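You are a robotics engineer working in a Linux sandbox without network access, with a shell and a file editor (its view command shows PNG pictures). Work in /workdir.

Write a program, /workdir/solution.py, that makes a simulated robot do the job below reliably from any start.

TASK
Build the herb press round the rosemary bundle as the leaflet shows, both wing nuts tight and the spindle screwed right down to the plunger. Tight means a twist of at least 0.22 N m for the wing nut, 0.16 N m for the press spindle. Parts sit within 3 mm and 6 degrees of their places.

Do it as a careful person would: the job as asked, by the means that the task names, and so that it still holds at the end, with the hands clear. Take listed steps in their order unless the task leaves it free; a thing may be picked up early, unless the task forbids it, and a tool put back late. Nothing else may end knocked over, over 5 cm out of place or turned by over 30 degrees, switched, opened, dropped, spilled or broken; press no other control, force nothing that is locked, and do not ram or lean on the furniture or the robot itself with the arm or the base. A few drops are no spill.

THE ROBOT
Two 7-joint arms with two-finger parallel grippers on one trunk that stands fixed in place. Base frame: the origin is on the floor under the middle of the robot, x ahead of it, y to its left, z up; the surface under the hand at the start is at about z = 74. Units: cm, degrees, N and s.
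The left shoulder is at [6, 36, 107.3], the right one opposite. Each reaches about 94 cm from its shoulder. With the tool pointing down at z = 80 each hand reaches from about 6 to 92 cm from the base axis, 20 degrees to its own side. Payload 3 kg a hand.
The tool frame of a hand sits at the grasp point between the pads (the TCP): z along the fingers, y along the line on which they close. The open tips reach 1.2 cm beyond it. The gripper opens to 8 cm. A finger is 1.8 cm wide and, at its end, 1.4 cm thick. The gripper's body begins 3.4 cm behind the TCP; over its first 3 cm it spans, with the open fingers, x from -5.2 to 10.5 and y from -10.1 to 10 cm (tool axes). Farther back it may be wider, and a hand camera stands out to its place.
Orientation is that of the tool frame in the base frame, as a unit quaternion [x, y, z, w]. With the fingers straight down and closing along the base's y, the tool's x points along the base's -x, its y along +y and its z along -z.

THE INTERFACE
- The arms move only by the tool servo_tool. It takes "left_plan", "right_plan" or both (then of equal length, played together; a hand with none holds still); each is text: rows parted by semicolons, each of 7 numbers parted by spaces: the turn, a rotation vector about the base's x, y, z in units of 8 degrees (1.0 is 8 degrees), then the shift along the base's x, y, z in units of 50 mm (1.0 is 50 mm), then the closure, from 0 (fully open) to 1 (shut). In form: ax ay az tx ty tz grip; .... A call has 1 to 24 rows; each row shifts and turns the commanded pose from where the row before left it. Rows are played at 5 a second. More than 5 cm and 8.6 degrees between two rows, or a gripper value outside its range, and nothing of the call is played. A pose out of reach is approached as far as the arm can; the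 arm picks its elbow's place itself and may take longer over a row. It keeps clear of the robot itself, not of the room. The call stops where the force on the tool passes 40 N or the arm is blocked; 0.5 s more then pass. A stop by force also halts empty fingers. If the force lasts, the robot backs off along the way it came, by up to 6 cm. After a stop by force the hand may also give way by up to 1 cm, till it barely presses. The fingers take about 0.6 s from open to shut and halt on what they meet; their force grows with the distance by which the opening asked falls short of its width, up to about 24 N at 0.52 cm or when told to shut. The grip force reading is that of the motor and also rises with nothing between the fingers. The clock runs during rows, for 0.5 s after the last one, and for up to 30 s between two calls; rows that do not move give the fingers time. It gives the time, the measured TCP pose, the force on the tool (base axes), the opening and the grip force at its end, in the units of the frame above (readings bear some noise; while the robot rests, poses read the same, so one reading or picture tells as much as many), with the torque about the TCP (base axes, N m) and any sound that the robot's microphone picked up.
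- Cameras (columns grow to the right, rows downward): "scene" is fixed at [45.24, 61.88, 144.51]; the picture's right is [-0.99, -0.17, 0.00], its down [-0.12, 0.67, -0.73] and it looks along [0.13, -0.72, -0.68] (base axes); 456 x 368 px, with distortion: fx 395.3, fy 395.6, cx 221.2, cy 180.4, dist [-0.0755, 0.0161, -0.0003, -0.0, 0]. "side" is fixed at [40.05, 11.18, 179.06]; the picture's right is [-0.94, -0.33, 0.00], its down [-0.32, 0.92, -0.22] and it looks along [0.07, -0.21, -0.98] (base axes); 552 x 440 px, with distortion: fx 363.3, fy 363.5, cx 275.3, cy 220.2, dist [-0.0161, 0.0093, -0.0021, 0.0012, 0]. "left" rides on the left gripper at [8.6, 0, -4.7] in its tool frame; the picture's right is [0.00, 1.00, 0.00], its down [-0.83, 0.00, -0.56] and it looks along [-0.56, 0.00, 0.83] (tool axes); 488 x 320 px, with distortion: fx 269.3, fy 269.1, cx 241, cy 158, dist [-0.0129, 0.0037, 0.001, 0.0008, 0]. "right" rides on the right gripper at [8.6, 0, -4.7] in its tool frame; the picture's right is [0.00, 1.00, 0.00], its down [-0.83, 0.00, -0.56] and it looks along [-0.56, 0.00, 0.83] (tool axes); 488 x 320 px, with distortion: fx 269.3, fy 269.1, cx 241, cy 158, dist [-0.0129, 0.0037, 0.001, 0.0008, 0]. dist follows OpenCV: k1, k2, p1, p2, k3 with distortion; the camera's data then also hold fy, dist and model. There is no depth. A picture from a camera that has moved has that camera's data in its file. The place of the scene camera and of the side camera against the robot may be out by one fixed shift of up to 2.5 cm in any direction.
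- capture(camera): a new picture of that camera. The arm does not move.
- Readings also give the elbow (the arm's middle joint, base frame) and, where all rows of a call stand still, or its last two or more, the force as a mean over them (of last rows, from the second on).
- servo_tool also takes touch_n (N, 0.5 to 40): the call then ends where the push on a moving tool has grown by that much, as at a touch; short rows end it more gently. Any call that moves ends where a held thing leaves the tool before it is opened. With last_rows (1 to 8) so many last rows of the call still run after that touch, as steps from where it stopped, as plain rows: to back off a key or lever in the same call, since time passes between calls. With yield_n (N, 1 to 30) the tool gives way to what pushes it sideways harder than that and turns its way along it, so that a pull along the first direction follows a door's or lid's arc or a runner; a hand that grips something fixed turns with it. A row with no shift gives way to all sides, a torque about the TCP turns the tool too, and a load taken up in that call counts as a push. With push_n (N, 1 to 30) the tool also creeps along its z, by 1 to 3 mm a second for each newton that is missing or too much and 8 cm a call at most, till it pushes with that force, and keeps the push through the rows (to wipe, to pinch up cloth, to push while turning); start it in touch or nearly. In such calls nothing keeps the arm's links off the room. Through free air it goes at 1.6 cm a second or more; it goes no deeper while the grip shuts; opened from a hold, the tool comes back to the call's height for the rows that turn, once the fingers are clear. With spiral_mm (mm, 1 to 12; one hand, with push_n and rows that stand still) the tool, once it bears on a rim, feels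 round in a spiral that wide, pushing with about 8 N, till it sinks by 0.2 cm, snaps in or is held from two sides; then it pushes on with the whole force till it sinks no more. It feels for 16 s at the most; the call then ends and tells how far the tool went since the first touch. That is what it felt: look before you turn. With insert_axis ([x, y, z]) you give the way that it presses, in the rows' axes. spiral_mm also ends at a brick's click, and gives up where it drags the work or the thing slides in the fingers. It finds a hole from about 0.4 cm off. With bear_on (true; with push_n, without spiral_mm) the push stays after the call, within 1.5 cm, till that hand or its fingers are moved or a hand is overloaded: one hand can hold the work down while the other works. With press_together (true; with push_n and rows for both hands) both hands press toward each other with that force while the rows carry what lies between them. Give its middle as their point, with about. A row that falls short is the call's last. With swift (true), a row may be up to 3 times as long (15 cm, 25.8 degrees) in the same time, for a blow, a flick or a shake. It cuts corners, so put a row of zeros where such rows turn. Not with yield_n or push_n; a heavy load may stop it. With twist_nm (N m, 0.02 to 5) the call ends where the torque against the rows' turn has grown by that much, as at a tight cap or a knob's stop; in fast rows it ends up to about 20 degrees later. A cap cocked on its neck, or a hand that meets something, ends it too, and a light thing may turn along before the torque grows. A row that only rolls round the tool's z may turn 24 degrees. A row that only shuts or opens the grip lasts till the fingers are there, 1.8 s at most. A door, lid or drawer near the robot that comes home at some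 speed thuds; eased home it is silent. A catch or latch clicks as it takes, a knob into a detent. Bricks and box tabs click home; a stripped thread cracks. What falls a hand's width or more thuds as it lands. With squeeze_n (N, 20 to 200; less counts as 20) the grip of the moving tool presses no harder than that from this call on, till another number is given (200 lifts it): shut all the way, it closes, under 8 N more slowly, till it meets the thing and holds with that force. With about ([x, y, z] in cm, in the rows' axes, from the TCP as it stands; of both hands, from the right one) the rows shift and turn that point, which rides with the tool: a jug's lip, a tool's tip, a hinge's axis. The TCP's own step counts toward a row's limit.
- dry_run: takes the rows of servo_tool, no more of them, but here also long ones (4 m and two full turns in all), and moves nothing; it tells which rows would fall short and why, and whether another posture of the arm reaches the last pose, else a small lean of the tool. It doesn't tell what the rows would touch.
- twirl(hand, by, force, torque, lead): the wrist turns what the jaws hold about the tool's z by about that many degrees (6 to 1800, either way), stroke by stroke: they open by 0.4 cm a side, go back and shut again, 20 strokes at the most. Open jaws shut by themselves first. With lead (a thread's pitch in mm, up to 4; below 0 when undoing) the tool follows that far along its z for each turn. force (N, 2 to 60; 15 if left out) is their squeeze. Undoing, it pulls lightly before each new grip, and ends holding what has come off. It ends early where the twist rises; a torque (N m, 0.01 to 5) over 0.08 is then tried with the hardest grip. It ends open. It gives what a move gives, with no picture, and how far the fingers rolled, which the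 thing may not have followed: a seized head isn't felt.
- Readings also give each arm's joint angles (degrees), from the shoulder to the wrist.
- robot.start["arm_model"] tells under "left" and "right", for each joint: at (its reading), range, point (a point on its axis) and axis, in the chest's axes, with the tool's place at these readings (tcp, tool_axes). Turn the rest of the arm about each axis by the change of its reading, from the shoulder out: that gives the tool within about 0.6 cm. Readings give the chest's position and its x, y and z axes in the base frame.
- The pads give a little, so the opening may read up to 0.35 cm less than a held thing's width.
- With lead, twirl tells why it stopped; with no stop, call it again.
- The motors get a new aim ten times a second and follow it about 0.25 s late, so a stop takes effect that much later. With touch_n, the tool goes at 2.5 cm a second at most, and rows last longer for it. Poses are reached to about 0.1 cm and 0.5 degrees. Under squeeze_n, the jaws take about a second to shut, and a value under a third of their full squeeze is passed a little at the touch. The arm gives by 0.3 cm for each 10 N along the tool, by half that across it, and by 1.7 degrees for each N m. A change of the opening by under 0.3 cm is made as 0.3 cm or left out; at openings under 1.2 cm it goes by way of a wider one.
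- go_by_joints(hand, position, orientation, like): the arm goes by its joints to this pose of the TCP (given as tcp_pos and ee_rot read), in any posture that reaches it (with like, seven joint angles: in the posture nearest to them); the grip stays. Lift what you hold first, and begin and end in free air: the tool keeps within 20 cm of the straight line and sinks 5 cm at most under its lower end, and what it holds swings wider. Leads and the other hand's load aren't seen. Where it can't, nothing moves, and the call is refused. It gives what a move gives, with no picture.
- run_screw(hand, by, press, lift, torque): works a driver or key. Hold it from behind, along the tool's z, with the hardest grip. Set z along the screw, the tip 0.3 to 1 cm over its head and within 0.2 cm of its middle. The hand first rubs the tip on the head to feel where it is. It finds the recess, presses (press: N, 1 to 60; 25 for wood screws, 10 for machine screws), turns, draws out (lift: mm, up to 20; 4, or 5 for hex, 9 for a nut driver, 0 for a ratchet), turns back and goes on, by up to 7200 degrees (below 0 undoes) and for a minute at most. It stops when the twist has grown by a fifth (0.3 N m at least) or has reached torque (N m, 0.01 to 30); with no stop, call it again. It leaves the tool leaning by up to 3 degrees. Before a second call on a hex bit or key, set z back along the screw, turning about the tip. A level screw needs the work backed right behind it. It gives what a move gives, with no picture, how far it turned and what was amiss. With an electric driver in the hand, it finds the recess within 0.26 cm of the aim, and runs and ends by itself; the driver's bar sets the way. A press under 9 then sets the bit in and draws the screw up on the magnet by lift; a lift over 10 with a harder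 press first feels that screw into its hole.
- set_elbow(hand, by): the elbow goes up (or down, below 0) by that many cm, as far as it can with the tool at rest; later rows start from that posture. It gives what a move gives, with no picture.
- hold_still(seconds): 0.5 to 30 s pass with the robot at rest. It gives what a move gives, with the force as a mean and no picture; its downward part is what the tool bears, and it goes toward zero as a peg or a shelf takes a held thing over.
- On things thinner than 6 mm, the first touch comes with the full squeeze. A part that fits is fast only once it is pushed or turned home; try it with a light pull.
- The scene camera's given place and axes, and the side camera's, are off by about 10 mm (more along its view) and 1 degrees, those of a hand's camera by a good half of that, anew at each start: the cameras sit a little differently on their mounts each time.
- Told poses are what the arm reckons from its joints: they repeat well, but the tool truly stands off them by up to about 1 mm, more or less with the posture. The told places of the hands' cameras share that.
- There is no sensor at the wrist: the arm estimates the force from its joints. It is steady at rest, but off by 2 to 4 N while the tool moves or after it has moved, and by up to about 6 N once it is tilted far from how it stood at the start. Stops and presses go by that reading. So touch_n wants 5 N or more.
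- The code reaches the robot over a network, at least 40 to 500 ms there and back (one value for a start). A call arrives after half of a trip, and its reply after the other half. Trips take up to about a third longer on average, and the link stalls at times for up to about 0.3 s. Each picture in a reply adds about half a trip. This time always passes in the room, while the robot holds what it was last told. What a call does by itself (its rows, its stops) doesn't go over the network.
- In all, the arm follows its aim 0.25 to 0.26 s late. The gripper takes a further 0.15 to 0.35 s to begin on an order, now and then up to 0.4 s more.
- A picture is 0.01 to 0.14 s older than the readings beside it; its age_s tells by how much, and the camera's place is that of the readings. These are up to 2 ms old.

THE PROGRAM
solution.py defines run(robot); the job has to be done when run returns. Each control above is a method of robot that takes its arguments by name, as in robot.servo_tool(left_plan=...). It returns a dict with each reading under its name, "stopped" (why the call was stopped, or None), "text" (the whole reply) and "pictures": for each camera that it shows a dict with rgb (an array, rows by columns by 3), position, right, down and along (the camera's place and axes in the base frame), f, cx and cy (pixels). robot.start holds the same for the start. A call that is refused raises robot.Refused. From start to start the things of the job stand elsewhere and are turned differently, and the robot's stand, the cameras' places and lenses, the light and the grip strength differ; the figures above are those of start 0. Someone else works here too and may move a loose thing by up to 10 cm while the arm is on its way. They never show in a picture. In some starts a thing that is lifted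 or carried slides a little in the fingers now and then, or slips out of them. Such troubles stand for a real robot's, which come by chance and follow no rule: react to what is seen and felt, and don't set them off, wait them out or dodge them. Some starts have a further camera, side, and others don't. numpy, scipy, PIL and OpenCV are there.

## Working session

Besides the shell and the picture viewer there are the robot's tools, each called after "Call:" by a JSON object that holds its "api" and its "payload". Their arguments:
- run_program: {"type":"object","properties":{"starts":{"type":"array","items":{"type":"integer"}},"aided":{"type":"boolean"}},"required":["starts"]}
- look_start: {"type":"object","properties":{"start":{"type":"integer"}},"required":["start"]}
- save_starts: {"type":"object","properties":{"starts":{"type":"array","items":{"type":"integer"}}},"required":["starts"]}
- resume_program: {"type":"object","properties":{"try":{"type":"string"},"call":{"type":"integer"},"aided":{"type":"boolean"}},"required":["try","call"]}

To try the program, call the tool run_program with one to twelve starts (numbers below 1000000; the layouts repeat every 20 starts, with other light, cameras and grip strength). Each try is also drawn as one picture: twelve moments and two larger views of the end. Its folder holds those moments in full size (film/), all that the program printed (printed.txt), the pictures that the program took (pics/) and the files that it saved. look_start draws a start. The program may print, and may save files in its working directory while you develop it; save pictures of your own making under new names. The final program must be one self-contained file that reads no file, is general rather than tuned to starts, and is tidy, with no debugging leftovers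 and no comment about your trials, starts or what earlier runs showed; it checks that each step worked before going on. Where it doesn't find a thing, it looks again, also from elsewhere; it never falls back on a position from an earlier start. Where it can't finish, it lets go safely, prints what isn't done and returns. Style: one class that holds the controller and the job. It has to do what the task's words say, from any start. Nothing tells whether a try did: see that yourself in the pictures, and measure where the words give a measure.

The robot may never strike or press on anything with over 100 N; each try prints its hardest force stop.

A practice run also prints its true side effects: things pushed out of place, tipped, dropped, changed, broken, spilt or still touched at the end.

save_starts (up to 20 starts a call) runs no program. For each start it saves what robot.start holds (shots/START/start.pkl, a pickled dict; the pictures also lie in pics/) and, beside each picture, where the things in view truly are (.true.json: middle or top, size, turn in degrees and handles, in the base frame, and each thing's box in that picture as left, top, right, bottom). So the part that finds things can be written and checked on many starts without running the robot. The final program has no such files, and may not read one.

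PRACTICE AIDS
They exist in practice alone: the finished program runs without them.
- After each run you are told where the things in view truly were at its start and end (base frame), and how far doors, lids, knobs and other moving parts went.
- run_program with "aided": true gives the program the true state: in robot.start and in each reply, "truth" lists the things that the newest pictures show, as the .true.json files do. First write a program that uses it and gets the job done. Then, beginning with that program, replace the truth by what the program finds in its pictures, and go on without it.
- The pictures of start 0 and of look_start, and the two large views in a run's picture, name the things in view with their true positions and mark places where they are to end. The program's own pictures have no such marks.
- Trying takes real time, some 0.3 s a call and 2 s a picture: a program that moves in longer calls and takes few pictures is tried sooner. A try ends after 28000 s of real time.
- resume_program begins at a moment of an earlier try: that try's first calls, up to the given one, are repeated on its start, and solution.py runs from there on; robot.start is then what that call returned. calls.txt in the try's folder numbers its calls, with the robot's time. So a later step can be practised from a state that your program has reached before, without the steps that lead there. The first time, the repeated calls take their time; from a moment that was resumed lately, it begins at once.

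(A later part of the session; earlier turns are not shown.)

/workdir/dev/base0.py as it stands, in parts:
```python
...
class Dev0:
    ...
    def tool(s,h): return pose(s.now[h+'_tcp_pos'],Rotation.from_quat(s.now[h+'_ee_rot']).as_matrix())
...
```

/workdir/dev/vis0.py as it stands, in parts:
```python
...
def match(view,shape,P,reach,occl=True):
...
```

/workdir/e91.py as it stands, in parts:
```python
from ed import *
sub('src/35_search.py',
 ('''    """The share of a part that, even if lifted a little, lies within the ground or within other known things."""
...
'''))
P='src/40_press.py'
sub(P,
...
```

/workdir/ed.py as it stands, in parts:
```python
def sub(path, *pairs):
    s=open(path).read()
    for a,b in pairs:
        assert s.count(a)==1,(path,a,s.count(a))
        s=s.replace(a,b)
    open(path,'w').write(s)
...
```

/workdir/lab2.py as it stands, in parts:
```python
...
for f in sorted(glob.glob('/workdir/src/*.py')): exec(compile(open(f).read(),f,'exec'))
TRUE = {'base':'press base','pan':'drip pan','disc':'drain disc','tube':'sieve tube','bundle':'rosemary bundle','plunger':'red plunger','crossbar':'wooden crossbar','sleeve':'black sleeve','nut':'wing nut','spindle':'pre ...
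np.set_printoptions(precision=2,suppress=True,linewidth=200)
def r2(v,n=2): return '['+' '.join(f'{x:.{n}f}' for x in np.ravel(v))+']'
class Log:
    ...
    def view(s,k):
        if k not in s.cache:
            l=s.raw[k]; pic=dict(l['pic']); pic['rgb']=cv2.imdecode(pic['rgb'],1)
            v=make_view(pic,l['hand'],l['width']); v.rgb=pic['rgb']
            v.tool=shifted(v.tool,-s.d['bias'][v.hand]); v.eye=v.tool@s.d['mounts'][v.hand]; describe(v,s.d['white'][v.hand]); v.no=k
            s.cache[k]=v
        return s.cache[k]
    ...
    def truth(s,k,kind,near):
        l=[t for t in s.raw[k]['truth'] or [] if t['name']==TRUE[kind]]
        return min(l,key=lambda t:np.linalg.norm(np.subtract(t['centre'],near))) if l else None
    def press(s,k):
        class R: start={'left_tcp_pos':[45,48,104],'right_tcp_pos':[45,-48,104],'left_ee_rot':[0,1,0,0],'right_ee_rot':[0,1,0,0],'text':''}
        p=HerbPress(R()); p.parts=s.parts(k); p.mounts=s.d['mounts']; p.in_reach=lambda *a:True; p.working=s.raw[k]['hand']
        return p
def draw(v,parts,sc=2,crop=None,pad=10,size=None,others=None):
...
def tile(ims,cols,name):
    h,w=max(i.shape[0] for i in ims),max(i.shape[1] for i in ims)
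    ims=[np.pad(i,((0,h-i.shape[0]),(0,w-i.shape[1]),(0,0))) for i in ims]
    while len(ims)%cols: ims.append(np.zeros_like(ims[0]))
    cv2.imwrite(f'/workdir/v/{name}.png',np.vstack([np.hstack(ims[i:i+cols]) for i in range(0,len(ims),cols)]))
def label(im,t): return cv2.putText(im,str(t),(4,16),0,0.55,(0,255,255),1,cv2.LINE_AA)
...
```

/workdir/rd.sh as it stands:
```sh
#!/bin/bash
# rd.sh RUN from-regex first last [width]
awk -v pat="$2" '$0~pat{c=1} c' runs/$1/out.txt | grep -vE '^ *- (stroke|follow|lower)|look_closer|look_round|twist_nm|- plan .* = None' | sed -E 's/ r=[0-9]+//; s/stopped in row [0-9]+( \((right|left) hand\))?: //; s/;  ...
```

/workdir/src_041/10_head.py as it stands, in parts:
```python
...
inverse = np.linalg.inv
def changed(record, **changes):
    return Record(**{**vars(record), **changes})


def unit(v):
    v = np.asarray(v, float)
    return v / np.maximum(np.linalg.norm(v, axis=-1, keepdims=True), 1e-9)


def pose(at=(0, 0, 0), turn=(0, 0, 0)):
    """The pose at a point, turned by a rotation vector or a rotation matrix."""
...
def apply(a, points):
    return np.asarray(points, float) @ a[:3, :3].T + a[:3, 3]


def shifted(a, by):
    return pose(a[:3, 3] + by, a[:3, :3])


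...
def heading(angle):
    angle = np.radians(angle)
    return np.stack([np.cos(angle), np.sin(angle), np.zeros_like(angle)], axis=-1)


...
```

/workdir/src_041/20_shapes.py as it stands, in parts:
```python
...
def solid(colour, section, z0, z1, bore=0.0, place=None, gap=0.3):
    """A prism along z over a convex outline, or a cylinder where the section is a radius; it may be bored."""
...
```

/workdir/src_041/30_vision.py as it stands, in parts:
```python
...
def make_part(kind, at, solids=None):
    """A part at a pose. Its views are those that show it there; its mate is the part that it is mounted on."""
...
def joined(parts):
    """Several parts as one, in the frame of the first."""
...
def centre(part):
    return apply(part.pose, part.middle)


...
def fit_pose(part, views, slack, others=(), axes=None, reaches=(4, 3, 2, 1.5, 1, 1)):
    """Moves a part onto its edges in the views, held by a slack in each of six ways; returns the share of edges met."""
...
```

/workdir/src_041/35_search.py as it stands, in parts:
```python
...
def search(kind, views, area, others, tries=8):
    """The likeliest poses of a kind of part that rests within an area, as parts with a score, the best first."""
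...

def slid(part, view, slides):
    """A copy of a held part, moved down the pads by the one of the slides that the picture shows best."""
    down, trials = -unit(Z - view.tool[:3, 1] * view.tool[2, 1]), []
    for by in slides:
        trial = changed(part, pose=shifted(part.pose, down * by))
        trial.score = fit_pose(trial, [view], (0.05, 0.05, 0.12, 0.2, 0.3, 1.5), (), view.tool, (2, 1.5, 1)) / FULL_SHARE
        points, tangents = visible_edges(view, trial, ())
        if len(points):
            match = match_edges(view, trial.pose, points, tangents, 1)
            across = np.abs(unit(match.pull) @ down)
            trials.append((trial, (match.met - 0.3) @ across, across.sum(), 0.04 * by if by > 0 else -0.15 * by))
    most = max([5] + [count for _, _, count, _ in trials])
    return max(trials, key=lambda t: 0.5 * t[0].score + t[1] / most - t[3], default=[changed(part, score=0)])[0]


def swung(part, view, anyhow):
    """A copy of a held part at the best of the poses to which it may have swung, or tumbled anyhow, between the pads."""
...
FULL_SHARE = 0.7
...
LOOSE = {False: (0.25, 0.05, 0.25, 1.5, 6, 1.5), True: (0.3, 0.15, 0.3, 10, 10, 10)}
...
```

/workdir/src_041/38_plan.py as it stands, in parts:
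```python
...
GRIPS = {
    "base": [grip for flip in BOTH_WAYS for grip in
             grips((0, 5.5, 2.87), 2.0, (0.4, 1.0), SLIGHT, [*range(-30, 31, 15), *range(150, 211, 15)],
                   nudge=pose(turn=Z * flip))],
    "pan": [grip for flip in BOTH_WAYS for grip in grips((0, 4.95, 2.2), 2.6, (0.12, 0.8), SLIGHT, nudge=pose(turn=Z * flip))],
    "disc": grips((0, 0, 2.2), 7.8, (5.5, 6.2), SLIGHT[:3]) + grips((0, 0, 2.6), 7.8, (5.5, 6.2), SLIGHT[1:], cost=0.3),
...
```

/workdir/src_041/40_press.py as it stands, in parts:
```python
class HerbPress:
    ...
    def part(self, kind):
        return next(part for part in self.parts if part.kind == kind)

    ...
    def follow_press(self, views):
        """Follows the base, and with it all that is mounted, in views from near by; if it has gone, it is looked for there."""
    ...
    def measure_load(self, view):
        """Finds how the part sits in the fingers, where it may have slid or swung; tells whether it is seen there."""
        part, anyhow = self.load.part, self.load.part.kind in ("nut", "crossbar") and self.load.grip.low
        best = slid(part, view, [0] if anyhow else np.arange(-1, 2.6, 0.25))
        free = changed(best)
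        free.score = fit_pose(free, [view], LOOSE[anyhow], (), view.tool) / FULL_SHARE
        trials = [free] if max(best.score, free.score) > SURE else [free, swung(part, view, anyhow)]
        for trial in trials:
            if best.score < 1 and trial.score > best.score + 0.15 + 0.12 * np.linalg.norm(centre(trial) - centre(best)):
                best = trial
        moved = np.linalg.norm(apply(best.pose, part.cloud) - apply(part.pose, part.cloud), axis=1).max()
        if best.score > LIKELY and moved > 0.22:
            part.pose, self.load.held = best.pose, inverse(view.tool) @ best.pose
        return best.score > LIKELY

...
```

```bash
cd /workdir && cat > t89.py <<'EOF'
from lab2 import *
L=Log('042_start447'); ims=[]
for k in (69,70):
    v=L.view(k)
    held=inverse(GRIPS['nut'][0].tool@np.eye(4))
    kind,h=L.raw[k]['held']
    print(k,r2(h[:3,3]),r2(h[:3,0]))
    if k==69: h0=h
    nut=make_part('nut',v.tool@h0)
    t=L.truth(k,'nut',centre(nut)); print('true',t, r2(centre(nut)))
    raw=draw(v,[nut],sc=6,crop=nut,pad=25,size=420); ims.append(label(raw,f'{k} nominal'))
    b=slid(nut,v,np.arange(-1,2.6,0.25)); print('slid',b.score,r2(centre(b)-centre(nut)))
    z=slid(nut,v,[0]); print('slid0',z.score,r2(centre(z)-centre(nut)))
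    f=changed(b); f.score=fit_pose(f,[v],LOOSE[False],(),v.tool)/FULL_SHARE; print('free',f.score,r2(centre(f)-centre(nut)))
    s=swung(nut,v,False); print('swung',s.score,r2(centre(s)-centre(nut)))
    ims.append(label(draw(v,[b],sc=6,crop=b,pad=25,size=420),'slid'))
    ims.append(label(draw(v,[s],sc=6,crop=s,pad=25,size=420),'swung'))
tile(ims,3,'a')
EOF
python t89.py
```

```text
69 [-0.00 0.00 1.55] [-1.00 0.00 -0.00]
true {'name': 'wing nut', 'centre': [73.9, -34.3, 85.4], 'size': [4.0, 1.7, 2.2], 'yaw': 72.0, 'tilt': 0, 'foot_top_z': [84.3, 86.5]} [73.91 -34.43 85.27]
slid 0.5036944574103066 [0.03 0.00 0.09]
slid0 0.5036944574103066 [0.03 0.00 0.09]
free 0.582144985869942 [0.08 -0.00 0.07]
swung 0.8343045825310702 [0.36 0.78 -0.54]
70 [-0.78 0.04 2.09] [-0.99 0.08 0.08]
true {'name': 'wing nut', 'centre': [58.3, -1.9, 93.2], 'size': [4.0, 1.7, 2.2], 'yaw': 126.0, 'tilt': 5, 'foot_top_z': [91.9, 94.4]} [58.31 -2.08 93.03]
slid 0.760890817731956 [-0.06 -0.02 0.12]
slid0 0.6063724159824952 [-0.03 -0.00 0.10]
free 0.9250163525079037 [-0.11 0.06 0.07]
swung 0.85212148973526 [-0.25 0.33 -0.10]
```

View /workdir/v/a.png

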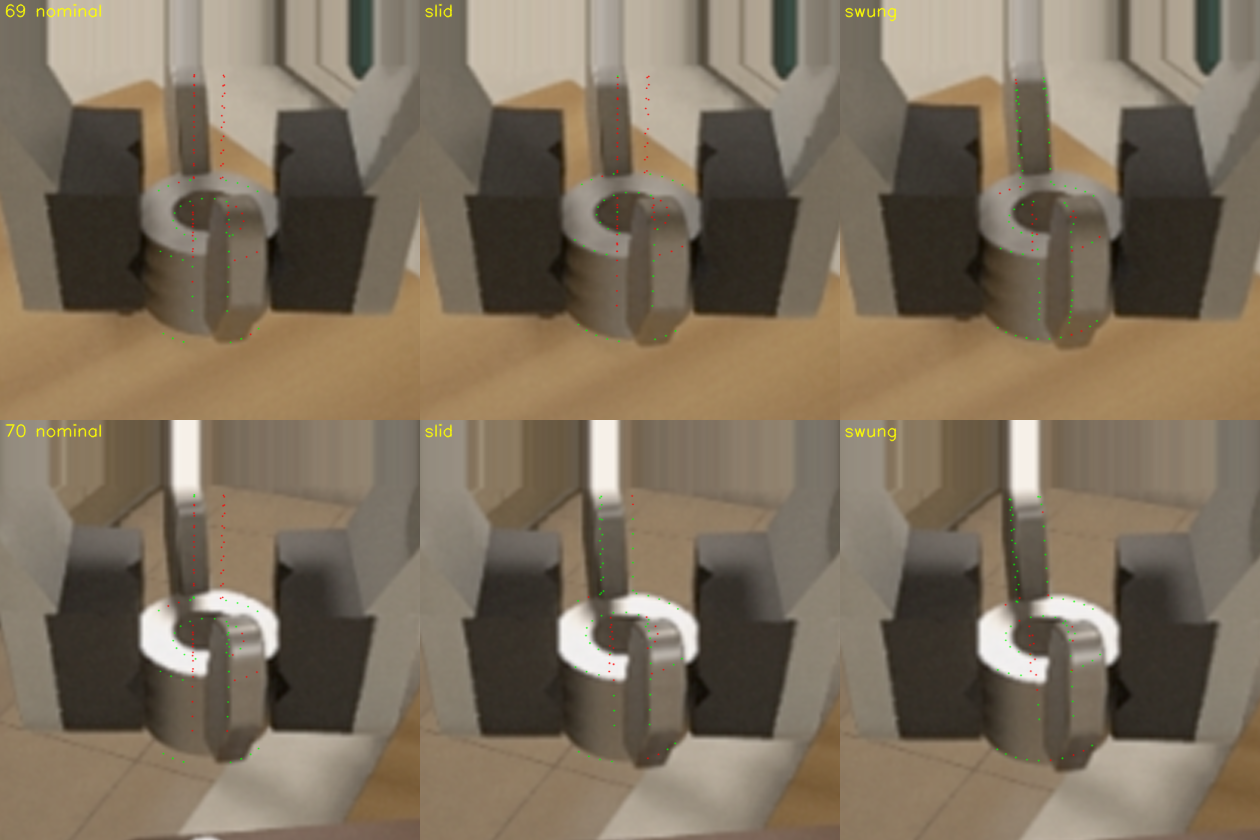

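```bash
cd /workdir && cat > t90.py <<'EOF'
import re,sys,glob,numpy as np,collections
def vec(s): return np.array([float(x) for x in re.findall(r'-?\d+\.?\d*',s)])
n=collections.Counter()
for run in sorted(sum([glob.glob(f'runs/{p}') for p in sys.argv[1:]],[])):
    for l in open(run+'/out.txt'):
        m=re.search(r'measure_load (view\d+) = (\w+) (\w+) .*tilt (\S+) sc.*ERR (\[[^]]*\]) ttilt (\d+) yaw (\S+) held (\[[^]]*\]) ax (\[[^]]*\]) x \[[^]]*\] (\S+)',l)
        if m:
            n[m[3]]+=1; e=vec(m[5])
            if np.linalg.norm(e)>0.33 or m[2]!='True' or abs(float(m[4])-float(m[6]))>7: print(run[5:],m[1],m[2],m[3],'tilt',m[4],'/',m[6],'yaw',m[7],'ERR',m[5],'held',m[8],m[9],m[10])
print(n)
EOF
python t90.py '037_*' '041_*' '042_*' | cut -c1-200
```

```text
037_start401 view80 True nut tilt 119.9 / 121 yaw 155/148 ERR [-0.80 -0.71 -0.10] held [-0.53 -1.45 0.12] [0.29 0.79 0.54] 0.78
037_start401 view81 True nut tilt 131.5 / 121 yaw 129/148 ERR [-0.63 0.05 -0.23] held [-0.14 -0.73 0.13] [0.34 0.63 0.70] 0.71
037_start413 view82 True spindle tilt 74.5 / 77 yaw -41/124 ERR [-0.21 -0.25 0.30] held [-4.44 0.06 1.28] [0.97 -0.01 -0.26] 0.84
037_start413 view83 True spindle tilt 0.3 / 2 yaw -129/-3 ERR [0.14 -0.10 0.37] held [-4.44 0.06 1.28] [0.97 -0.01 -0.26] 0.90
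037_start415 view103 True spindle tilt 75.8 / 73 yaw -126/-82 ERR [-0.05 0.13 0.32] held [-2.60 -0.00 0.50] [1.00 0.00 -0.00] 0.93
041_start421 view59 True nut tilt 0.2 / 8 yaw -166/-164 ERR [0.05 -0.03 -0.04] held [-0.93 0.00 0.96] [0.94 -0.00 -0.34] 1.10
041_start426 view80 False nut tilt 89.7 / 79 yaw 37/110 ERR [0.04 -0.71 -0.96] held [-1.60 0.58 0.38] [0.94 -0.34 -0.00] 0.52
041_start426 view81 False nut tilt 89.8 / 79 yaw -23/49 ERR [-0.57 -0.42 -1.04] held [-1.60 0.58 0.38] [0.94 -0.34 -0.00] 0.41
041_start427 view63 True nut tilt 77.6 / 63 yaw -57/-20 ERR [-0.65 -0.24 0.15] held [-1.02 -0.00 0.94] [0.89 -0.00 -0.46] 0.93
041_start427 view64 True nut tilt 0.0 / 15 yaw 66/88 ERR [-0.03 0.06 0.67] held [-1.02 -0.00 0.94] [0.89 -0.00 -0.46] 1.03
041_start427 view65 True nut tilt 0.1 / 13 yaw 66/88 ERR [0.06 0.07 0.74] held [-1.02 -0.00 0.94] [0.89 -0.00 -0.46] 1.06
041_start427 view66 True nut tilt 2.1 / 14 yaw -147/-124 ERR [-0.04 -0.11 0.59] held [-1.20 -0.00 1.24] [0.87 -0.00 -0.49] 0.85
042_start434 view91 True spindle tilt 74.8 / 75 yaw 112/138 ERR [0.00 0.06 -0.63] held [4.41 -0.01 2.20] [-0.97 0.00 -0.26] 0.74
042_start437 view26 True tube tilt 0.2 / 0 yaw -10/94 ERR [0.05 -0.04 0.46] held [-0.05 0.02 4.16] [0.00 -0.00 -1.00] 1.16
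042_start437 view27 True tube tilt 0.4 / 0 yaw 65/168 ERR [0.03 -0.03 0.47] held [-0.05 0.02 4.16] [0.00 -0.00 -1.00] 1.11
042_start437 view68 True nut tilt 98.6 / 90 yaw -65/-51 ERR [0.30 -0.07 0.07] held [0.63 -0.84 0.23] [-0.29 0.94 0.15] 0.90
042_start437 view69 True nut tilt 98.8 / 90 yaw -50/-36 ERR [0.29 0.06 0.07] held [0.63 -0.84 0.23] [-0.29 0.94 0.15] 0.93
042_start438 view85 True nut tilt 36.8 / 86 yaw -110/155 ERR [-0.02 1.17 -1.17] held [-0.64 0.28 2.30] [-0.61 0.05 -0.79] 0.70
042_start438 view86 True nut tilt 36.9 / 86 yaw -110/155 ERR [-0.02 1.18 -1.13] held [-0.64 0.28 2.30] [-0.61 0.05 -0.79] 0.74
042_start438 view104 True spindle tilt 74.6 / 75 yaw -165/-143 ERR [-0.02 0.43 0.03] held [7.15 0.00 2.22] [-0.97 0.00 -0.26] 0.86
042_start438 view105 True spindle tilt 74.2 / 75 yaw -151/-128 ERR [-0.12 0.35 -0.04] held [7.15 0.00 2.22] [-0.97 0.00 -0.26] 0.83
042_start439 view80 True nut tilt 91.1 / 101 yaw -152/-89 ERR [0.15 0.30 -1.66] held [1.05 -0.59 0.30] [-0.89 0.45 0.03] 0.36
042_start439 view81 False nut tilt 90.9 / 101 yaw -47/14 ERR [-0.17 0.20 -1.72] held [1.05 -0.59 0.30] [-0.89 0.45 0.03] 0.43
042_start439 view93 True nut tilt 87.2 / 101 yaw -110/-137 ERR [0.31 -0.08 0.04] held [-1.08 0.03 0.90] [0.92 -0.01 -0.40] 0.64
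042_start439 view94 True nut tilt 0.2 / 14 yaw 30/71 ERR [-0.01 0.12 -0.38] held [-1.08 0.03 0.90] [0.92 -0.01 -0.40] 0.91
042_start440 view146 True nut tilt 10.3 / 2 yaw -165/-157 ERR [-0.02 -0.07 0.16] held [-0.73 0.08 1.12] [0.87 -0.09 -0.48] 1.01
042_start440 view147 True nut tilt 0.4 / 11 yaw -161/-155 ERR [0.09 -0.01 0.21] held [-0.73 0.08 1.12] [0.87 -0.09 -0.48] 1.07
042_start447 view69 True nut tilt 4.5 / 0 yaw 65/72 ERR [0.38 0.65 -0.67] held [-0.78 0.04 2.09] [-0.07 0.03 -1.00] 0.71
042_start447 view70 True nut tilt 0.1 / 5 yaw 120/126 ERR [-0.45 0.60 -0.64] held [-0.78 0.04 2.09] [-0.07 0.03 -1.00] 0.82
Counter({'nut': 346, 'sleeve': 140, 'spindle': 101, 'disc': 76, 'pan': 74, 'tube': 74, 'bundle': 74, 'crossbar': 74, 'plunger': 71})
```

```bash
cd /workdir && cp src/35_search.py /tmp/35_old.py && cp src/40_press.py /tmp/40_old.py && python - <<'EOF'
from ed import sub
sub('src/35_search.py',
('''def slid(part, view, slides):
    """A copy of a held part, moved down the pads by the one of the slides that the picture shows best."""
    down, trials = -unit(Z - view.tool[:3, 1] * view.tool[2, 1]), []
    for by in slides:
        trial = changed(part, pose=shifted(part.pose, down * by))
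''','''def slid(part, view, slides, rolls):
    """A copy of a held part, moved down the pads and rolled about its axis by the amounts that the picture shows best."""
    down, trials = -unit(Z - view.tool[:3, 1] * view.tool[2, 1]), []
    for by, roll in product(slides, rolls):
        trial = changed(part, pose=shifted(part.pose, down * by) @ pose(turn=Z * roll))
'''),
('''            trials.append((trial, (match.met - 0.3) @ across, across.sum(), 0.04 * by if by > 0 else -0.15 * by))
''','''            doubt = max(0.04 * by, -0.15 * by) + 0.002 * abs(roll)
            trials.append((trial, (match.met - 0.3) @ across, across.sum(), doubt))
'''))
sub('src/40_press.py',
('''        best = slid(part, view, [0] if anyhow else np.arange(-1, 2.6, 0.25))
''','''        rolls = range(-20, 21, 5) if part.kind == "nut" and not anyhow else [0]
        best = slid(part, view, [0] if anyhow else np.arange(-1, 2.6, 0.25), rolls)
'''))
EOF
cat > t91.py <<'EOF'
from lab2 import *
import sys
old={}
def variant(which):
    g=dict(globals())
    return g
src_new=slid
def slid_old(part,view,slides,rolls): return src_new(part,view,slides,[0])
out={}
for run in sorted(sum([glob.glob(f'runs/{p}') for p in sys.argv[1:]],[])):
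    L=Log(os.path.basename(run))
    for k,r in enumerate(L.raw):
        if r['held'] and r['held'][0]=='nut' and r['held'][1][2,2]<-0.99 and abs(r['held'][1][0,0])>0.98 and 1.3<r['width']<1.85 and (k==0 or not L.raw[k-1]['held']):
            v=L.view(k); h=r['held'][1]
            t=L.truth(k,'nut',(v.tool@h)[:3,3])
            if not t or np.linalg.norm(np.subtract(t['centre'],(v.tool@h)[:3,3]))>3.5: continue
            line=f'{run[5:]} v{k}'
            for name,roll,up in (('as is',0,0),('r12',12,0),('r-17',-17,0),('up',0,0.5),('up+r',9,0.6)):
                for ver,f in (('old',slid_old),('new',src_new)):
                    slid=f
                    p=L.press(k); hh=inverse(v.tool)@shifted(v.tool@h,Z*up)@pose(turn=Z*roll); nut=make_part('nut',v.tool@hh)
                    p.load=Record(part=nut,hand=v.hand,grip=GRIPS['nut'][0],held=hh)
                    t0=time.time(); ok=p.measure_load(v); dt=time.time()-t0
                    e=centre(nut)-t['centre']
                    out.setdefault((name,ver),[]).append((np.linalg.norm(e[:2]),abs(e[2]),ok,dt))
                    if ver=='new' and (np.linalg.norm(e)>0.33 or not ok): print(line,name,ver,r2(e),ok,flush=True)
            L.cache.clear()
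for key,l in out.items():
    a=np.array(l,float); print(key,len(a),'xy mean %.3f max %.2f  z mean %.3f max %.2f  bad %d unseen %d  time %.2f'%(a[:,0].mean(),a[:,0].max(),a[:,1].mean(),a[:,1].max(),(np.hypot(a[:,0],a[:,1])>0.33).sum(),(a[:,2]==0).sum(),a[:,3].mean()))
EOF
(timeout 560 python t91.py '042_*' > o91a.txt 2>&1 &) ; timeout 560 python t91.py '041_*' > o91b.txt 2>&1; sleep 20; cat o91a.txt o91b.txt
```

```text
('as is', 'old') 25 xy mean 0.098 max 0.18  z mean 0.059 max 0.13  bad 0 unseen 0  time 0.64
('as is', 'new') 25 xy mean 0.098 max 0.18  z mean 0.059 max 0.13  bad 0 unseen 0  time 0.63
('r12', 'old') 25 xy mean 0.094 max 0.16  z mean 0.039 max 0.13  bad 0 unseen 0  time 0.63
('r12', 'new') 25 xy mean 0.094 max 0.16  z mean 0.039 max 0.13  bad 0 unseen 0  time 0.64
('r-17', 'old') 25 xy mean 0.095 max 0.17  z mean 0.035 max 0.09  bad 0 unseen 0  time 0.63
('r-17', 'new') 25 xy mean 0.095 max 0.17  z mean 0.035 max 0.09  bad 0 unseen 0  time 0.63
('up', 'old') 25 xy mean 0.096 max 0.17  z mean 0.034 max 0.08  bad 0 unseen 0  time 0.60
('up', 'new') 25 xy mean 0.096 max 0.17  z mean 0.034 max 0.08  bad 0 unseen 0  time 0.60
('up+r', 'old') 25 xy mean 0.094 max 0.18  z mean 0.036 max 0.10  bad 0 unseen 0  time 0.60
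('up+r', 'new') 25 xy mean 0.094 max 0.18  z mean 0.036 max 0.10  bad 0 unseen 0  time 0.60
('as is', 'old') 25 xy mean 0.074 max 0.16  z mean 0.063 max 0.15  bad 0 unseen 0  time 0.64
('as is', 'new') 25 xy mean 0.074 max 0.16  z mean 0.063 max 0.15  bad 0 unseen 0  time 0.64
('r12', 'old') 25 xy mean 0.074 max 0.15  z mean 0.051 max 0.14  bad 0 unseen 0  time 0.64
('r12', 'new') 25 xy mean 0.074 max 0.15  z mean 0.051 max 0.14  bad 0 unseen 0  time 0.63
('r-17', 'old') 25 xy mean 0.075 max 0.15  z mean 0.051 max 0.14  bad 0 unseen 0  time 0.64
('r-17', 'new') 25 xy mean 0.075 max 0.15  z mean 0.051 max 0.14  bad 0 unseen 0  time 0.63
('up', 'old') 25 xy mean 0.075 max 0.15  z mean 0.050 max 0.14  bad 0 unseen 0  time 0.60
('up', 'new') 25 xy mean 0.075 max 0.15  z mean 0.050 max 0.14  bad 0 unseen 0  time 0.61
('up+r', 'old') 25 xy mean 0.076 max 0.16  z mean 0.046 max 0.13  bad 0 unseen 0  time 0.62
('up+r', 'new') 25 xy mean 0.076 max 0.16  z mean 0.046 max 0.13  bad 0 unseen 0  time 0.61
```

```bash
cd /workdir && cat > t92.py <<'EOF'
from lab2 import *
import sys
res={}
for run in sorted(sum([glob.glob(f'runs/{p}') for p in sys.argv[1:]],[])):
    L=Log(os.path.basename(run))
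    for k,r in enumerate(L.raw):
        if not(r['held'] and r['held'][0]=='nut' and r['held'][1][2,2]<-0.99 and 1.3<r['width']<1.85): continue
        v=L.view(k); nut=make_part('nut',v.tool@r['held'][1])
        if not 91.8<centre(nut)[2]<93.3: continue
        p=L.press(k); base=p.part('base'); rods=apply(base.pose,[X*-7.8,X*7.8]); j=np.linalg.norm((rods-centre(nut))[:,:2],axis=1).argmin()
        if np.linalg.norm((rods[j]-centre(nut))[:2])>1.2: continue
        T={}
        for t in r['truth']: T.setdefault(t['name'],[]).append(t)
        if 'press base' not in T or 'wing nut' not in T: continue
        tb=T['press base'][0]; tn=L.truth(k,'nut',centre(nut))
        if np.linalg.norm(np.subtract(tn['centre'],centre(nut)))>0.6: continue
        trod=min((np.array(tb['centre'])+s*7.8*heading(tb['yaw']) for s in (-1,1)),key=lambda q:np.linalg.norm((q-rods[j])[:2]))
        sl=L.truth(k,'sleeve',rods[j])
        want=(trod-tn['centre'])[:2]
        x=(-7.8,7.8)[j]
        p.load=None; p.parts=[q for q in p.parts if not (q.kind=='nut' and not q.mate and np.linalg.norm(centre(q)-centre(nut))<100)]+[nut]
        p.follow_press([v]); est={'whole':apply(base.pose,X*x)}
        top=make_part('rod',base.pose@pose(X*x),[solid('steel',0.4,14,14.9,gap=0.08)])
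        bar=p.part('crossbar')
        for name,part,slack in (('rod',top,(0.2,0.2,1e-3,1e-3,1e-3,1e-3)),('rod+bar',joined([top,bar]),(0.15,0.15,1e-3,1e-3,1e-3,0.5))):
            q=changed(part); sh=fit_pose(q,[v],slack,[nut],reaches=(3,2,1.5,1)); est[name]=q.pose[:3,3]
        f=changed(nut); fit_pose(f,[v],(0.1,0.1,0.02,0.2,0.3,5),(),v.tool,(2,1.5,1))
        line=f'{run[5:]} v{k}'
        for name,e in est.items():
            for nn,c in (('',centre(nut)),('/m',centre(f))):
                d=(e-c)[:2]-want; res.setdefault(name+nn,[]).append(d); line+=f' {name+nn} {np.linalg.norm(d):.2f}'
        print(line,flush=True); L.cache.clear()
for n,l in res.items(): a=np.linalg.norm(l,axis=1); print(n,len(a),'mean %.3f p90 %.3f max %.3f'%(a.mean(),np.percentile(a,90),a.max()))
EOF
timeout 560 python t92.py '037_*' '041_*' '042_*' 2>&1 | cut -c1-160
```

```text
037_start400 v78 whole 0.10 whole/m 0.20 rod 0.04 rod/m 0.15 rod+bar 0.08 rod+bar/m 0.18
037_start400 v101 whole 0.18 whole/m 0.06 rod 0.17 rod/m 0.06 rod+bar 0.20 rod+bar/m 0.07
037_start401 v60 whole 0.04 whole/m 0.05 rod 0.02 rod/m 0.08 rod+bar 0.02 rod+bar/m 0.06
037_start401 v95 whole 0.09 whole/m 0.15 rod 0.04 rod/m 0.12 rod+bar 0.08 rod+bar/m 0.15
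037_start403 v78 whole 0.16 whole/m 0.24 rod 0.14 rod/m 0.22 rod+bar 0.15 rod+bar/m 0.23
037_start403 v95 whole 0.09 whole/m 0.18 rod 0.06 rod/m 0.13 rod+bar 0.09 rod+bar/m 0.18
037_start404 v64 whole 0.19 whole/m 0.18 rod 0.13 rod/m 0.14 rod+bar 0.20 rod+bar/m 0.20
037_start404 v77 whole 0.15 whole/m 0.18 rod 0.13 rod/m 0.17 rod+bar 0.14 rod+bar/m 0.17
037_start405 v77 whole 0.05 whole/m 0.14 rod 0.02 rod/m 0.12 rod+bar 0.06 rod+bar/m 0.15
037_start405 v86 whole 0.10 whole/m 0.11 rod 0.11 rod/m 0.13 rod+bar 0.10 rod+bar/m 0.11
037_start406 v72 whole 0.06 whole/m 0.04 rod 0.02 rod/m 0.06 rod+bar 0.07 rod+bar/m 0.05
037_start407 v64 whole 0.05 whole/m 0.11 rod 0.07 rod/m 0.11 rod+bar 0.07 rod+bar/m 0.11
037_start407 v81 whole 0.06 whole/m 0.09 rod 0.03 rod/m 0.10 rod+bar 0.09 rod+bar/m 0.11
037_start408 v70 whole 0.02 whole/m 0.06 rod 0.04 rod/m 0.07 rod+bar 0.00 rod+bar/m 0.03
037_start408 v83 whole 0.16 whole/m 0.16 rod 0.09 rod/m 0.09 rod+bar 0.14 rod+bar/m 0.14
037_start409 v63 whole 0.07 whole/m 0.04 rod 0.04 rod/m 0.07 rod+bar 0.04 rod+bar/m 0.05
037_start409 v79 whole 0.20 whole/m 0.24 rod 0.14 rod/m 0.19 rod+bar 0.18 rod+bar/m 0.23
037_start413 v60 whole 0.05 whole/m 0.07 rod 0.05 rod/m 0.12 rod+bar 0.02 rod+bar/m 0.08
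037_start413 v77 whole 0.06 whole/m 0.08 rod 0.07 rod/m 0.09 rod+bar 0.07 rod+bar/m 0.09
037_start415 v77 whole 0.11 whole/m 0.06 rod 0.07 rod/m 0.02 rod+bar 0.12 rod+bar/m 0.06
037_start415 v98 whole 0.01 whole/m 0.08 rod 0.03 rod/m 0.08 rod+bar 0.04 rod+bar/m 0.06
041_start420 v85 whole 0.03 whole/m 0.05 rod 0.04 rod/m 0.05 rod+bar 0.04 rod+bar/m 0.06
041_start420 v102 whole 0.01 whole/m 0.07 rod 0.00 rod/m 0.07 rod+bar 0.02 rod+bar/m 0.07
041_start421 v63 whole 0.07 whole/m 0.10 rod 0.08 rod/m 0.13 rod+bar 0.07 rod+bar/m 0.11
041_start421 v76 whole 0.08 whole/m 0.03 rod 0.09 rod/m 0.03 rod+bar 0.08 rod+bar/m 0.02
041_start422 v63 whole 0.00 whole/m 0.02 rod 0.06 rod/m 0.06 rod+bar 0.02 rod+bar/m 0.03
041_start422 v76 whole 0.14 whole/m 0.16 rod 0.11 rod/m 0.12 rod+bar 0.15 rod+bar/m 0.16
041_start423 v72 whole 0.05 whole/m 0.07 rod 0.08 rod/m 0.08 rod+bar 0.07 rod+bar/m 0.08
041_start423 v101 whole 0.10 whole/m 0.10 rod 0.10 rod/m 0.11 rod+bar 0.10 rod+bar/m 0.11
041_start424 v84 whole 0.10 whole/m 0.13 rod 0.11 rod/m 0.14 rod+bar 0.13 rod+bar/m 0.15
041_start424 v101 whole 0.06 whole/m 0.16 rod 0.07 rod/m 0.14 rod+bar 0.08 rod+bar/m 0.16
041_start425 v89 whole 0.06 whole/m 0.02 rod 0.03 rod/m 0.04 rod+bar 0.06 rod+bar/m 0.03
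041_start425 v99 whole 0.08 whole/m 0.13 rod 0.07 rod/m 0.11 rod+bar 0.09 rod+bar/m 0.14
041_start426 v60 whole 0.11 whole/m 0.10 rod 0.09 rod/m 0.07 rod+bar 0.15 rod+bar/m 0.12
041_start426 v97 whole 0.04 whole/m 0.08 rod 0.03 rod/m 0.06 rod+bar 0.04 rod+bar/m 0.08
041_start427 v73 whole 0.18 whole/m 0.27 rod 0.12 rod/m 0.21 rod+bar 0.18 rod+bar/m 0.26
041_start427 v90 whole 0.07 whole/m 0.14 rod 0.15 rod/m 0.04 rod+bar 0.06 rod+bar/m 0.12
041_start428 v63 whole 0.02 whole/m 0.05 rod 0.05 rod/m 0.04 rod+bar 0.04 rod+bar/m 0.04
041_start428 v73 whole 0.03 whole/m 0.21 rod 0.04 rod/m 0.20 rod+bar 0.04 rod+bar/m 0.20
041_start429 v81 whole 0.09 whole/m 0.16 rod 0.09 rod/m 0.12 rod+bar 0.08 rod+bar/m 0.16
041_start429 v98 whole 0.04 whole/m 0.02 rod 0.05 rod/m 0.04 rod+bar 0.04 rod+bar/m 0.03
041_start430 v75 whole 0.25 whole/m 0.24 rod 0.20 rod/m 0.19 rod+bar 0.26 rod+bar/m 0.25
041_start430 v92 whole 0.14 whole/m 0.16 rod 0.08 rod/m 0.08 rod+bar 0.14 rod+bar/m 0.15
041_start431 v67 whole 0.07 whole/m 0.13 rod 0.03 rod/m 0.09 rod+bar 0.08 rod+bar/m 0.14
041_start431 v84 whole 0.10 whole/m 0.10 rod 0.09 rod/m 0.09 rod+bar 0.11 rod+bar/m 0.11
042_start432 v76 whole 0.15 whole/m 0.16 rod 0.13 rod/m 0.13 rod+bar 0.17 rod+bar/m 0.17
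042_start432 v102 whole 0.01 whole/m 0.10 rod 0.05 rod/m 0.14 rod+bar 0.05 rod+bar/m 0.14
042_start433 v70 whole 0.10 whole/m 0.15 rod 0.09 rod/m 0.15 rod+bar 0.07 rod+bar/m 0.12
042_start433 v87 whole 0.05 whole/m 0.06 rod 0.02 rod/m 0.03 rod+bar 0.04 rod+bar/m 0.04
042_start434 v70 whole 0.04 whole/m 0.09 rod 0.02 rod/m 0.08 rod+bar 0.04 rod+bar/m 0.10
042_start434 v83 whole 0.07 whole/m 0.06 rod 0.06 rod/m 0.06 rod+bar 0.06 rod+bar/m 0.07
042_start435 v77 whole 0.14 whole/m 0.19 rod 0.11 rod/m 0.17 rod+bar 0.15 rod+bar/m 0.21
042_start435 v110 whole 0.09 whole/m 0.01 rod 0.08 rod/m 0.02 rod+bar 0.09 rod+bar/m 0.02
042_start436 v74 whole 0.08 whole/m 0.12 rod 0.07 rod/m 0.11 rod+bar 0.04 rod+bar/m 0.08
042_start436 v91 whole 0.11 whole/m 0.07 rod 0.04 rod/m 0.02 rod+bar 0.08 rod+bar/m 0.03
042_start437 v80 whole 0.07 whole/m 0.09 rod 0.08 rod/m 0.09 rod+bar 0.07 rod+bar/m 0.08
042_start437 v93 whole 0.06 whole/m 0.05 rod 0.06 rod/m 0.08 rod+bar 0.06 rod+bar/m 0.06
042_start438 v77 whole 0.08 whole/m 0.04 rod 0.09 rod/m 0.05 rod+bar 0.07 rod+bar/m 0.05
042_start438 v99 whole 0.18 whole/m 0.16 rod 0.13 rod/m 0.12 rod+bar 0.16 rod+bar/m 0.14
042_start439 v72 whole 0.17 whole/m 0.16 rod 0.07 rod/m 0.07 rod+bar 0.13 rod+bar/m 0.13
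042_start439 v104 whole 0.03 whole/m 0.07 rod 0.10 rod/m 0.03 rod+bar 0.07 rod+bar/m 0.02
042_start440 v84 whole 0.14 whole/m 0.19 rod 0.06 rod/m 0.10 rod+bar 0.14 rod+bar/m 0.19
042_start440 v151 whole 0.09 whole/m 0.12 rod 0.04 rod/m 0.06 rod+bar 0.07 rod+bar/m 0.09
042_start442 v73 whole 0.10 whole/m 0.11 rod 0.05 rod/m 0.09 rod+bar 0.11 rod+bar/m 0.11
042_start442 v86 whole 0.05 whole/m 0.13 rod 0.06 rod/m 0.15 rod+bar 0.04 rod+bar/m 0.13
042_start446 v56 whole 0.04 whole/m 0.16 rod 0.03 rod/m 0.14 rod+bar 0.04 rod+bar/m 0.16
042_start446 v69 whole 0.05 whole/m 0.15 rod 0.05 rod/m 0.13 rod+bar 0.04 rod+bar/m 0.15
042_start447 v87 whole 0.11 whole/m 0.24 rod 0.03 rod/m 0.16 rod+bar 0.11 rod+bar/m 0.24
whole 68 mean 0.088 p90 0.164 max 0.247
whole/m 68 mean 0.116 p90 0.196 max 0.267
rod 68 mean 0.073 p90 0.131 max 0.198
rod/m 68 mean 0.100 p90 0.160 max 0.215
rod+bar 68 mean 0.088 p90 0.156 max 0.256
rod+bar/m 68 mean 0.115 p90 0.199 max 0.263
```

```bash
cd /workdir && python an.py '042_start440' | grep 'nut t683' | sed 's/>board p- //g'; ./rd.sh 042_start440 'n=457' 1 400 200 | grep -vE "put on|< put|^ *\. |unreachable" | head -70
```

```text
  nut t683 n364: c- g- F g SLIP384 F MISS(spindle) g sd >board MISS(nut) c- F(spindle) F FORCE451 g >block SLIP457 p- F g sd >board MISS(nut) c- F g >board g >block g >base F screw+ 
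```

```bash
cd /workdir && ./rd.sh 042_start440 'install nut.*n=364' 1 400 190 | grep -vE "put on|< put|^ *\. |unreachable|< grasp|< let_go|insert" | head -90
```

```text
> install nut [60.98 -33.92 75.64] tilt 90.0 ERR [-0.22 -0.12 0.04] ttilt 90 on base [7.8 0.0 14.8] t=683.2 n=364
  - plan nut list119 = way(r [60.9 -33.6 76.0] lean 0 roll -121 str 47 glean 90 at [0.0 0.0 1.4] cost 2.4) 
  > grasp nut way(r [60.9 -33.6 76.0] lean 0 roll -121 str 47 glean 90 at [0.0 0.0 1.4] cost 2.4) t=683.2 n=366
    - confirm nut view88 = False nut [60.98 -33.92 75.64] tilt 90.0 ERR [-0.22 -0.12 0.04] ttilt 90 rate 0.38
  > find nut [60.98 -33.92 75.64] tilt 90.0 sc 0.00 ERR [-0.22 -0.12 0.04] ttilt 90 t=705.4 n=369
  < find = True nut [61.22 -33.84 75.63] tilt 90.7 ERR [0.02 -0.04 0.03] ttilt 90
  - plan nut list102 = way(r [61.1 -33.5 76.0] lean 1 roll -122 str 48 glean 90 at [0.0 0.0 1.4] cost 3.0) 
  > grasp nut way(r [61.1 -33.5 76.0] lean 1 roll -122 str 48 glean 90 at [0.0 0.0 1.4] cost 3.0) t=714.2 n=377
    - confirm nut view92 = True nut [61.22 -33.85 75.65] tilt 90.8 ERR [0.02 -0.05 0.05] ttilt 90 rate 0.8
  > find nut [61.28 -33.87 78.53] tilt 90.8 sc 0.00 ERR [0.48 -2.17 3.13] ttilt 139 t=737.7 n=384
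        MISSED view93 spindle [76.91 -45.13 76.02] tilt 68.0 sc 0.00 ERR [-1.09 -0.23 0.02] ttilt 68
  < find = True nut [60.80 -31.64 75.40] tilt 130.6 ERR [-0.00 0.06 0.00] ttilt 139
  - plan nut list57 = way(r [60.8 -31.6 76.0] lean 0 roll -20 str 47 glean 0 at [0.0 0.0 0.2] cost 6.0) 
  > grasp nut way(r [60.8 -31.6 76.0] lean 0 roll -20 str 47 glean 0 at [0.0 0.0 0.2] cost 6.0) t=777.8 n=403
    - confirm nut view102 = True nut [60.81 -31.68 75.38] tilt 131.8 ERR [0.01 0.02 -0.02] ttilt 139 rate 0.88
  - measure_load view103 = True nut [60.78 -31.49 81.43] tilt 139.7 ERR [-0.02 -0.09 0.13] ttilt 142 held [-0.52 -0.35 -0.24] ax [0.39 0.51 0.77] 0.99 []
  > set_down on base [7.8 0.0 14.8] t=801.9 n=411
      - measure_load view104 = True nut [61.03 -35.04 79.01] tilt 140.0 ERR [0.03 -0.04 0.11] ttilt 142 held [-0.52 -0.35 -0.24] ax [0.39 0.51 0.77] 1.21 []
    > let_go on right board [-10.0 0.5 0.8] t=810.2 n=417
      MISSED view105 nut [60.96 -35.06 76.17] tilt 140.0 sc 0.00 ERR [-0.44 0.34 0.57] ttilt 90
      - confirm nut view105 = False nut [60.96 -35.06 76.17] tilt 140.0 sc 0.00 ERR [-0.44 0.34 0.57] ttilt 90 rate 0.24
  < set_down = None 
  > find spindle [76.91 -45.13 76.02] tilt 68.0 sc 0.00 ERR [-4.29 -0.73 0.42] ttilt 75 t=814.3 n=421
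  < find = True spindle [81.26 -44.42 75.63] tilt 75.1 ERR [0.06 -0.02 0.03] ttilt 75
  > find nut [60.96 -35.06 76.17] tilt 140.0 sc 0.00 ERR [-0.44 0.34 0.57] ttilt 90 t=858.7 n=439
  < find = True nut [61.49 -35.40 75.65] tilt 90.6 ERR [0.09 0.00 0.05] ttilt 90
  - plan nut list137 = way(r [61.4 -35.3 76.3] lean 21 roll -90 str 44 glean 70 at [0.0 0.0 1.2] cost 2.4) 
  > grasp nut way(r [61.4 -35.3 76.3] lean 21 roll -90 str 44 glean 70 at [0.0 0.0 1.2] cost 2.4) t=872.9 n=447
    - confirm nut view118 = True nut [61.50 -35.39 75.65] tilt 90.5 ERR [0.10 0.01 0.05] ttilt 90 rate 1.02
  - measure_load view119 = True nut [61.29 -35.39 81.72] tilt 90.0 ERR [-0.11 0.11 0.12] ttilt 90 held [-0.72 -0.01 0.96] ax [0.94 -0.00 -0.35] 1.02 [0.69]
  > find nut [61.34 -35.18 87.35] tilt 81.7 sc 0.00 ERR [3.94 6.62 11.45] ttilt 175 t=905.8 n=464
  < find = True nut [57.38 -41.70 75.94] tilt 179.9 ERR [-0.02 0.10 0.04] ttilt 175
  - plan nut list120 = way(r [57.4 -41.7 76.0] lean 0 roll 36 str 44 glean 0 at [0.0 0.0 0.2] cost 6.0) 
  > grasp nut way(r [57.4 -41.7 76.0] lean 0 roll 36 str 44 glean 0 at [0.0 0.0 0.2] cost 6.0) t=951.5 n=483
    - confirm nut view133 = True nut [57.38 -41.70 75.94] tilt 179.8 ERR [-0.02 0.10 0.04] ttilt 175 rate 0.97
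  - measure_load view134 = True nut [57.35 -41.74 81.96] tilt 179.8 ERR [0.05 -0.14 0.06] ttilt 180 held [0.00 -0.00 -0.99] ax [-0.00 0.00 1.00] 1.10 []
  > set_down on base [7.8 0.0 14.8] t=969.8 n=491
      - measure_load view135 = True nut [56.29 -42.28 79.45] tilt 129.9 ERR [-0.01 0.02 0.15] ttilt 130 held [0.00 -0.00 -0.99] ax [-0.00 0.00 1.00] 1.07 []
    > let_go on right board [-2.5 -4.5 0.8] t=982.3 n=498
      MISSED view136 nut [56.31 -42.17 76.76] tilt 130.0 sc 0.00 ERR [0.31 0.53 1.16] ttilt 122
      - confirm nut view136 = False nut [56.31 -42.17 76.76] tilt 130.0 sc 0.00 ERR [0.31 0.53 1.16] ttilt 122 rate 0.28
  < set_down = None 
  > find nut [56.31 -42.17 76.76] tilt 130.0 sc 0.00 ERR [0.31 0.53 1.16] ttilt 122 t=986.8 n=502
  < find = True nut [56.11 -42.75 75.55] tilt 122.8 ERR [0.11 -0.05 -0.05] ttilt 122
  - plan nut list158 = way(r [56.4 -42.8 76.0] lean 0 roll 123 str 43 glean 123 at [0.0 0.0 1.4] cost 2.8) 
  > grasp nut way(r [56.4 -42.8 76.0] lean 0 roll 123 str 43 glean 123 at [0.0 0.0 1.4] cost 2.8) t=1001.1 n=511
    - confirm nut view140 = True nut [56.06 -42.72 75.61] tilt 124.0 ERR [0.06 -0.02 0.01] ttilt 122 rate 1.13
  - measure_load view141 = True nut [56.06 -42.68 81.52] tilt 123.8 ERR [0.06 0.02 0.12] ttilt 122 held [-1.16 0.00 -0.16] ax [0.84 -0.00 0.54] 1.08 []
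    - measure_load view142 = True nut [56.27 -42.32 78.46] tilt 90.1 ERR [0.07 0.08 0.06] ttilt 89 held [-1.16 0.00 -0.16] ax [0.84 -0.00 0.54] 1.08 []
  > let_go on right board [-2.5 -4.5 0.8] t=1031.8 n=525
    - confirm nut view143 = True nut [56.63 -42.40 75.63] tilt 90.0 ERR [0.03 0.10 0.03] ttilt 90 rate 0.84
  - plan nut list145 = way(r [56.7 -42.5 76.3] lean 20 roll 82 str 47 glean 70 at [0.0 0.0 1.2] cost 2.7) 
  > grasp nut way(r [56.7 -42.5 76.3] lean 20 roll 82 str 47 glean 70 at [0.0 0.0 1.2] cost 2.7) t=1035.9 n=531
    - confirm nut view144 = True nut [56.64 -42.45 75.63] tilt 90.0 ERR [0.04 0.05 0.03] ttilt 90 rate 0.79
  - measure_load view145 = True nut [56.57 -42.48 81.59] tilt 90.2 ERR [0.07 -0.08 0.19] ttilt 90 held [-0.95 0.00 0.91] ax [0.94 -0.00 -0.34] 0.83 []
    - measure_load view146 = True nut [64.58 -51.47 82.26] tilt 10.3 ERR [-0.02 -0.07 0.16] ttilt 2 held [-0.73 0.08 1.12] ax [0.87 -0.09 -0.48] 1.01 [0.73]
    - measure_load view147 = True nut [64.29 -51.51 82.21] tilt 0.4 ERR [0.09 -0.01 0.21] ttilt 11 held [-0.73 0.08 1.12] ax [0.87 -0.09 -0.48] 1.07 []
  > let_go on right board [7.3 2.3 4.3] t=1070.7 n=550
    - confirm nut view148 = True nut [64.17 -51.70 79.38] tilt 0.0 ERR [0.07 0.10 -0.02] ttilt 0 rate 0.9
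  - plan nut list223 = way(r [64.2 -51.7 79.8] lean 0 roll -7 str 52 glean 0 at [0.0 0.0 1.6] cost 0.3) 
  > grasp nut way(r [64.2 -51.7 79.8] lean 0 roll -7 str 52 glean 0 at [0.0 0.0 1.6] cost 0.3) t=1075.0 n=556
    - confirm nut view149 = True nut [64.21 -51.77 79.38] tilt 0.0 ERR [0.11 0.03 -0.02] ttilt 0 rate 1.03
  - measure_load view150 = True nut [64.19 -51.78 85.36] tilt 0.1 ERR [0.09 0.02 -0.04] ttilt 0 held [-0.00 0.00 1.55] ax [-0.00 -0.00 -1.00] 1.10 []
    - measure_load view151 = True nut [68.02 -4.73 92.59] tilt 0.1 ERR [0.02 0.07 -0.01] ttilt 0 held [-0.00 0.00 1.55] ax [-0.00 -0.00 -1.00] 1.05 []
  > screw_down nut [68.03 -4.71 89.89] tilt 0.0 ERR [0.03 0.09 -0.01] ttilt 0 on base [7.8 0.0 14.8] t=1101.8 n=570
    > find nut [68.05 -4.70 89.07] tilt 0.0 sc 0.00 ERR [0.05 0.10 -0.03] ttilt 0 0.45 t=1226.5 n=625
    < find = True nut [68.05 -4.79 89.10] tilt 0.0 ERR [0.05 0.01 0.00] ttilt 0
  < screw_down = True nut [68.05 -4.79 89.10] tilt 0.0 ERR [0.05 0.01 0.00] ttilt 0
< install = None 
> install spindle [81.26 -44.42 75.63] tilt 75.1 ERR [-0.24 -0.12 0.13] ttilt 75 on crossbar [0.0 0.0 1.6] t=1236.6 n=631
  - plan spindle list14 = way(r [80.8 -44.4 76.3] lean 0 roll -36 str 67 glean 75 at [0.5 0.0 4.7] cost 3.0) 
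  > grasp spindle way(r [80.8 -44.4 76.3] lean 0 roll -36 str 67 glean 75 at [0.5 0.0 4.7] cost 3.0) t=1236.6 n=633
    - confirm spindle view155 = True spindle [81.27 -44.39 75.64] tilt 75.0 ERR [-0.23 -0.09 0.14] ttilt 75 rate 0.59
  - measure_load view156 = True spindle [81.53 -44.42 81.73] tilt 77.5 ERR [-0.07 -0.02 0.23] ttilt 76 held [-4.74 -0.07 1.29] ax [0.98 0.01 -0.21] 0.95 []
    - measure_load view157 = True spindle [65.94 -12.30 95.02] tilt 0.6 ERR [0.04 -0.20 0.12] ttilt 2 held [-4.74 -0.07 1.29] ax [0.98 0.01 -0.21] 1.12 []
      - is_fast right = True 
  > let_go on crossbar [0.0 0.0 1.6] t=1275.3 n=648
    - confirm spindle view158 = True spindle [65.97 -12.25 92.31] tilt 0.0 ERR [0.07 -0.05 0.01] ttilt 0 rate 1.04
  > screw_down spindle [65.97 -12.25 92.31] tilt 0.0 ERR [0.07 -0.05 0.01] ttilt 0 on crossbar [0.0 0.0 1.6] t=1279.8 n=652
    - plan spindle list9 = way(r [66.0 -12.2 95.8] lean 0 roll -23 str 56 glean 0 at [0.0 0.0 7.6] cost 0.0) 
    > grasp spindle way(r [66.0 -12.2 95.8] lean 0 roll -23 str 56 glean 0 at [0.0 0.0 7.6] cost 0.0) t=1279.8 n=653
      - confirm spindle view159 = True spindle [65.98 -12.20 92.31] tilt 0.0 ERR [0.08 -0.00 0.01] ttilt 0 rate 1.03
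    > find spindle [65.93 -12.21 89.79] tilt 0.0 sc 0.00 ERR [0.03 -0.01 -0.01] ttilt 0 0.45 t=1395.6 n=708
    < find = True spindle [65.98 -12.21 89.83] tilt 0.0 ERR [0.08 -0.01 0.03] ttilt 0
  < screw_down = True spindle [65.98 -12.21 89.83] tilt 0.0 ERR [0.08 -0.01 0.03] ttilt 0
< install = None 
end 1420.1 real 4794 []
```

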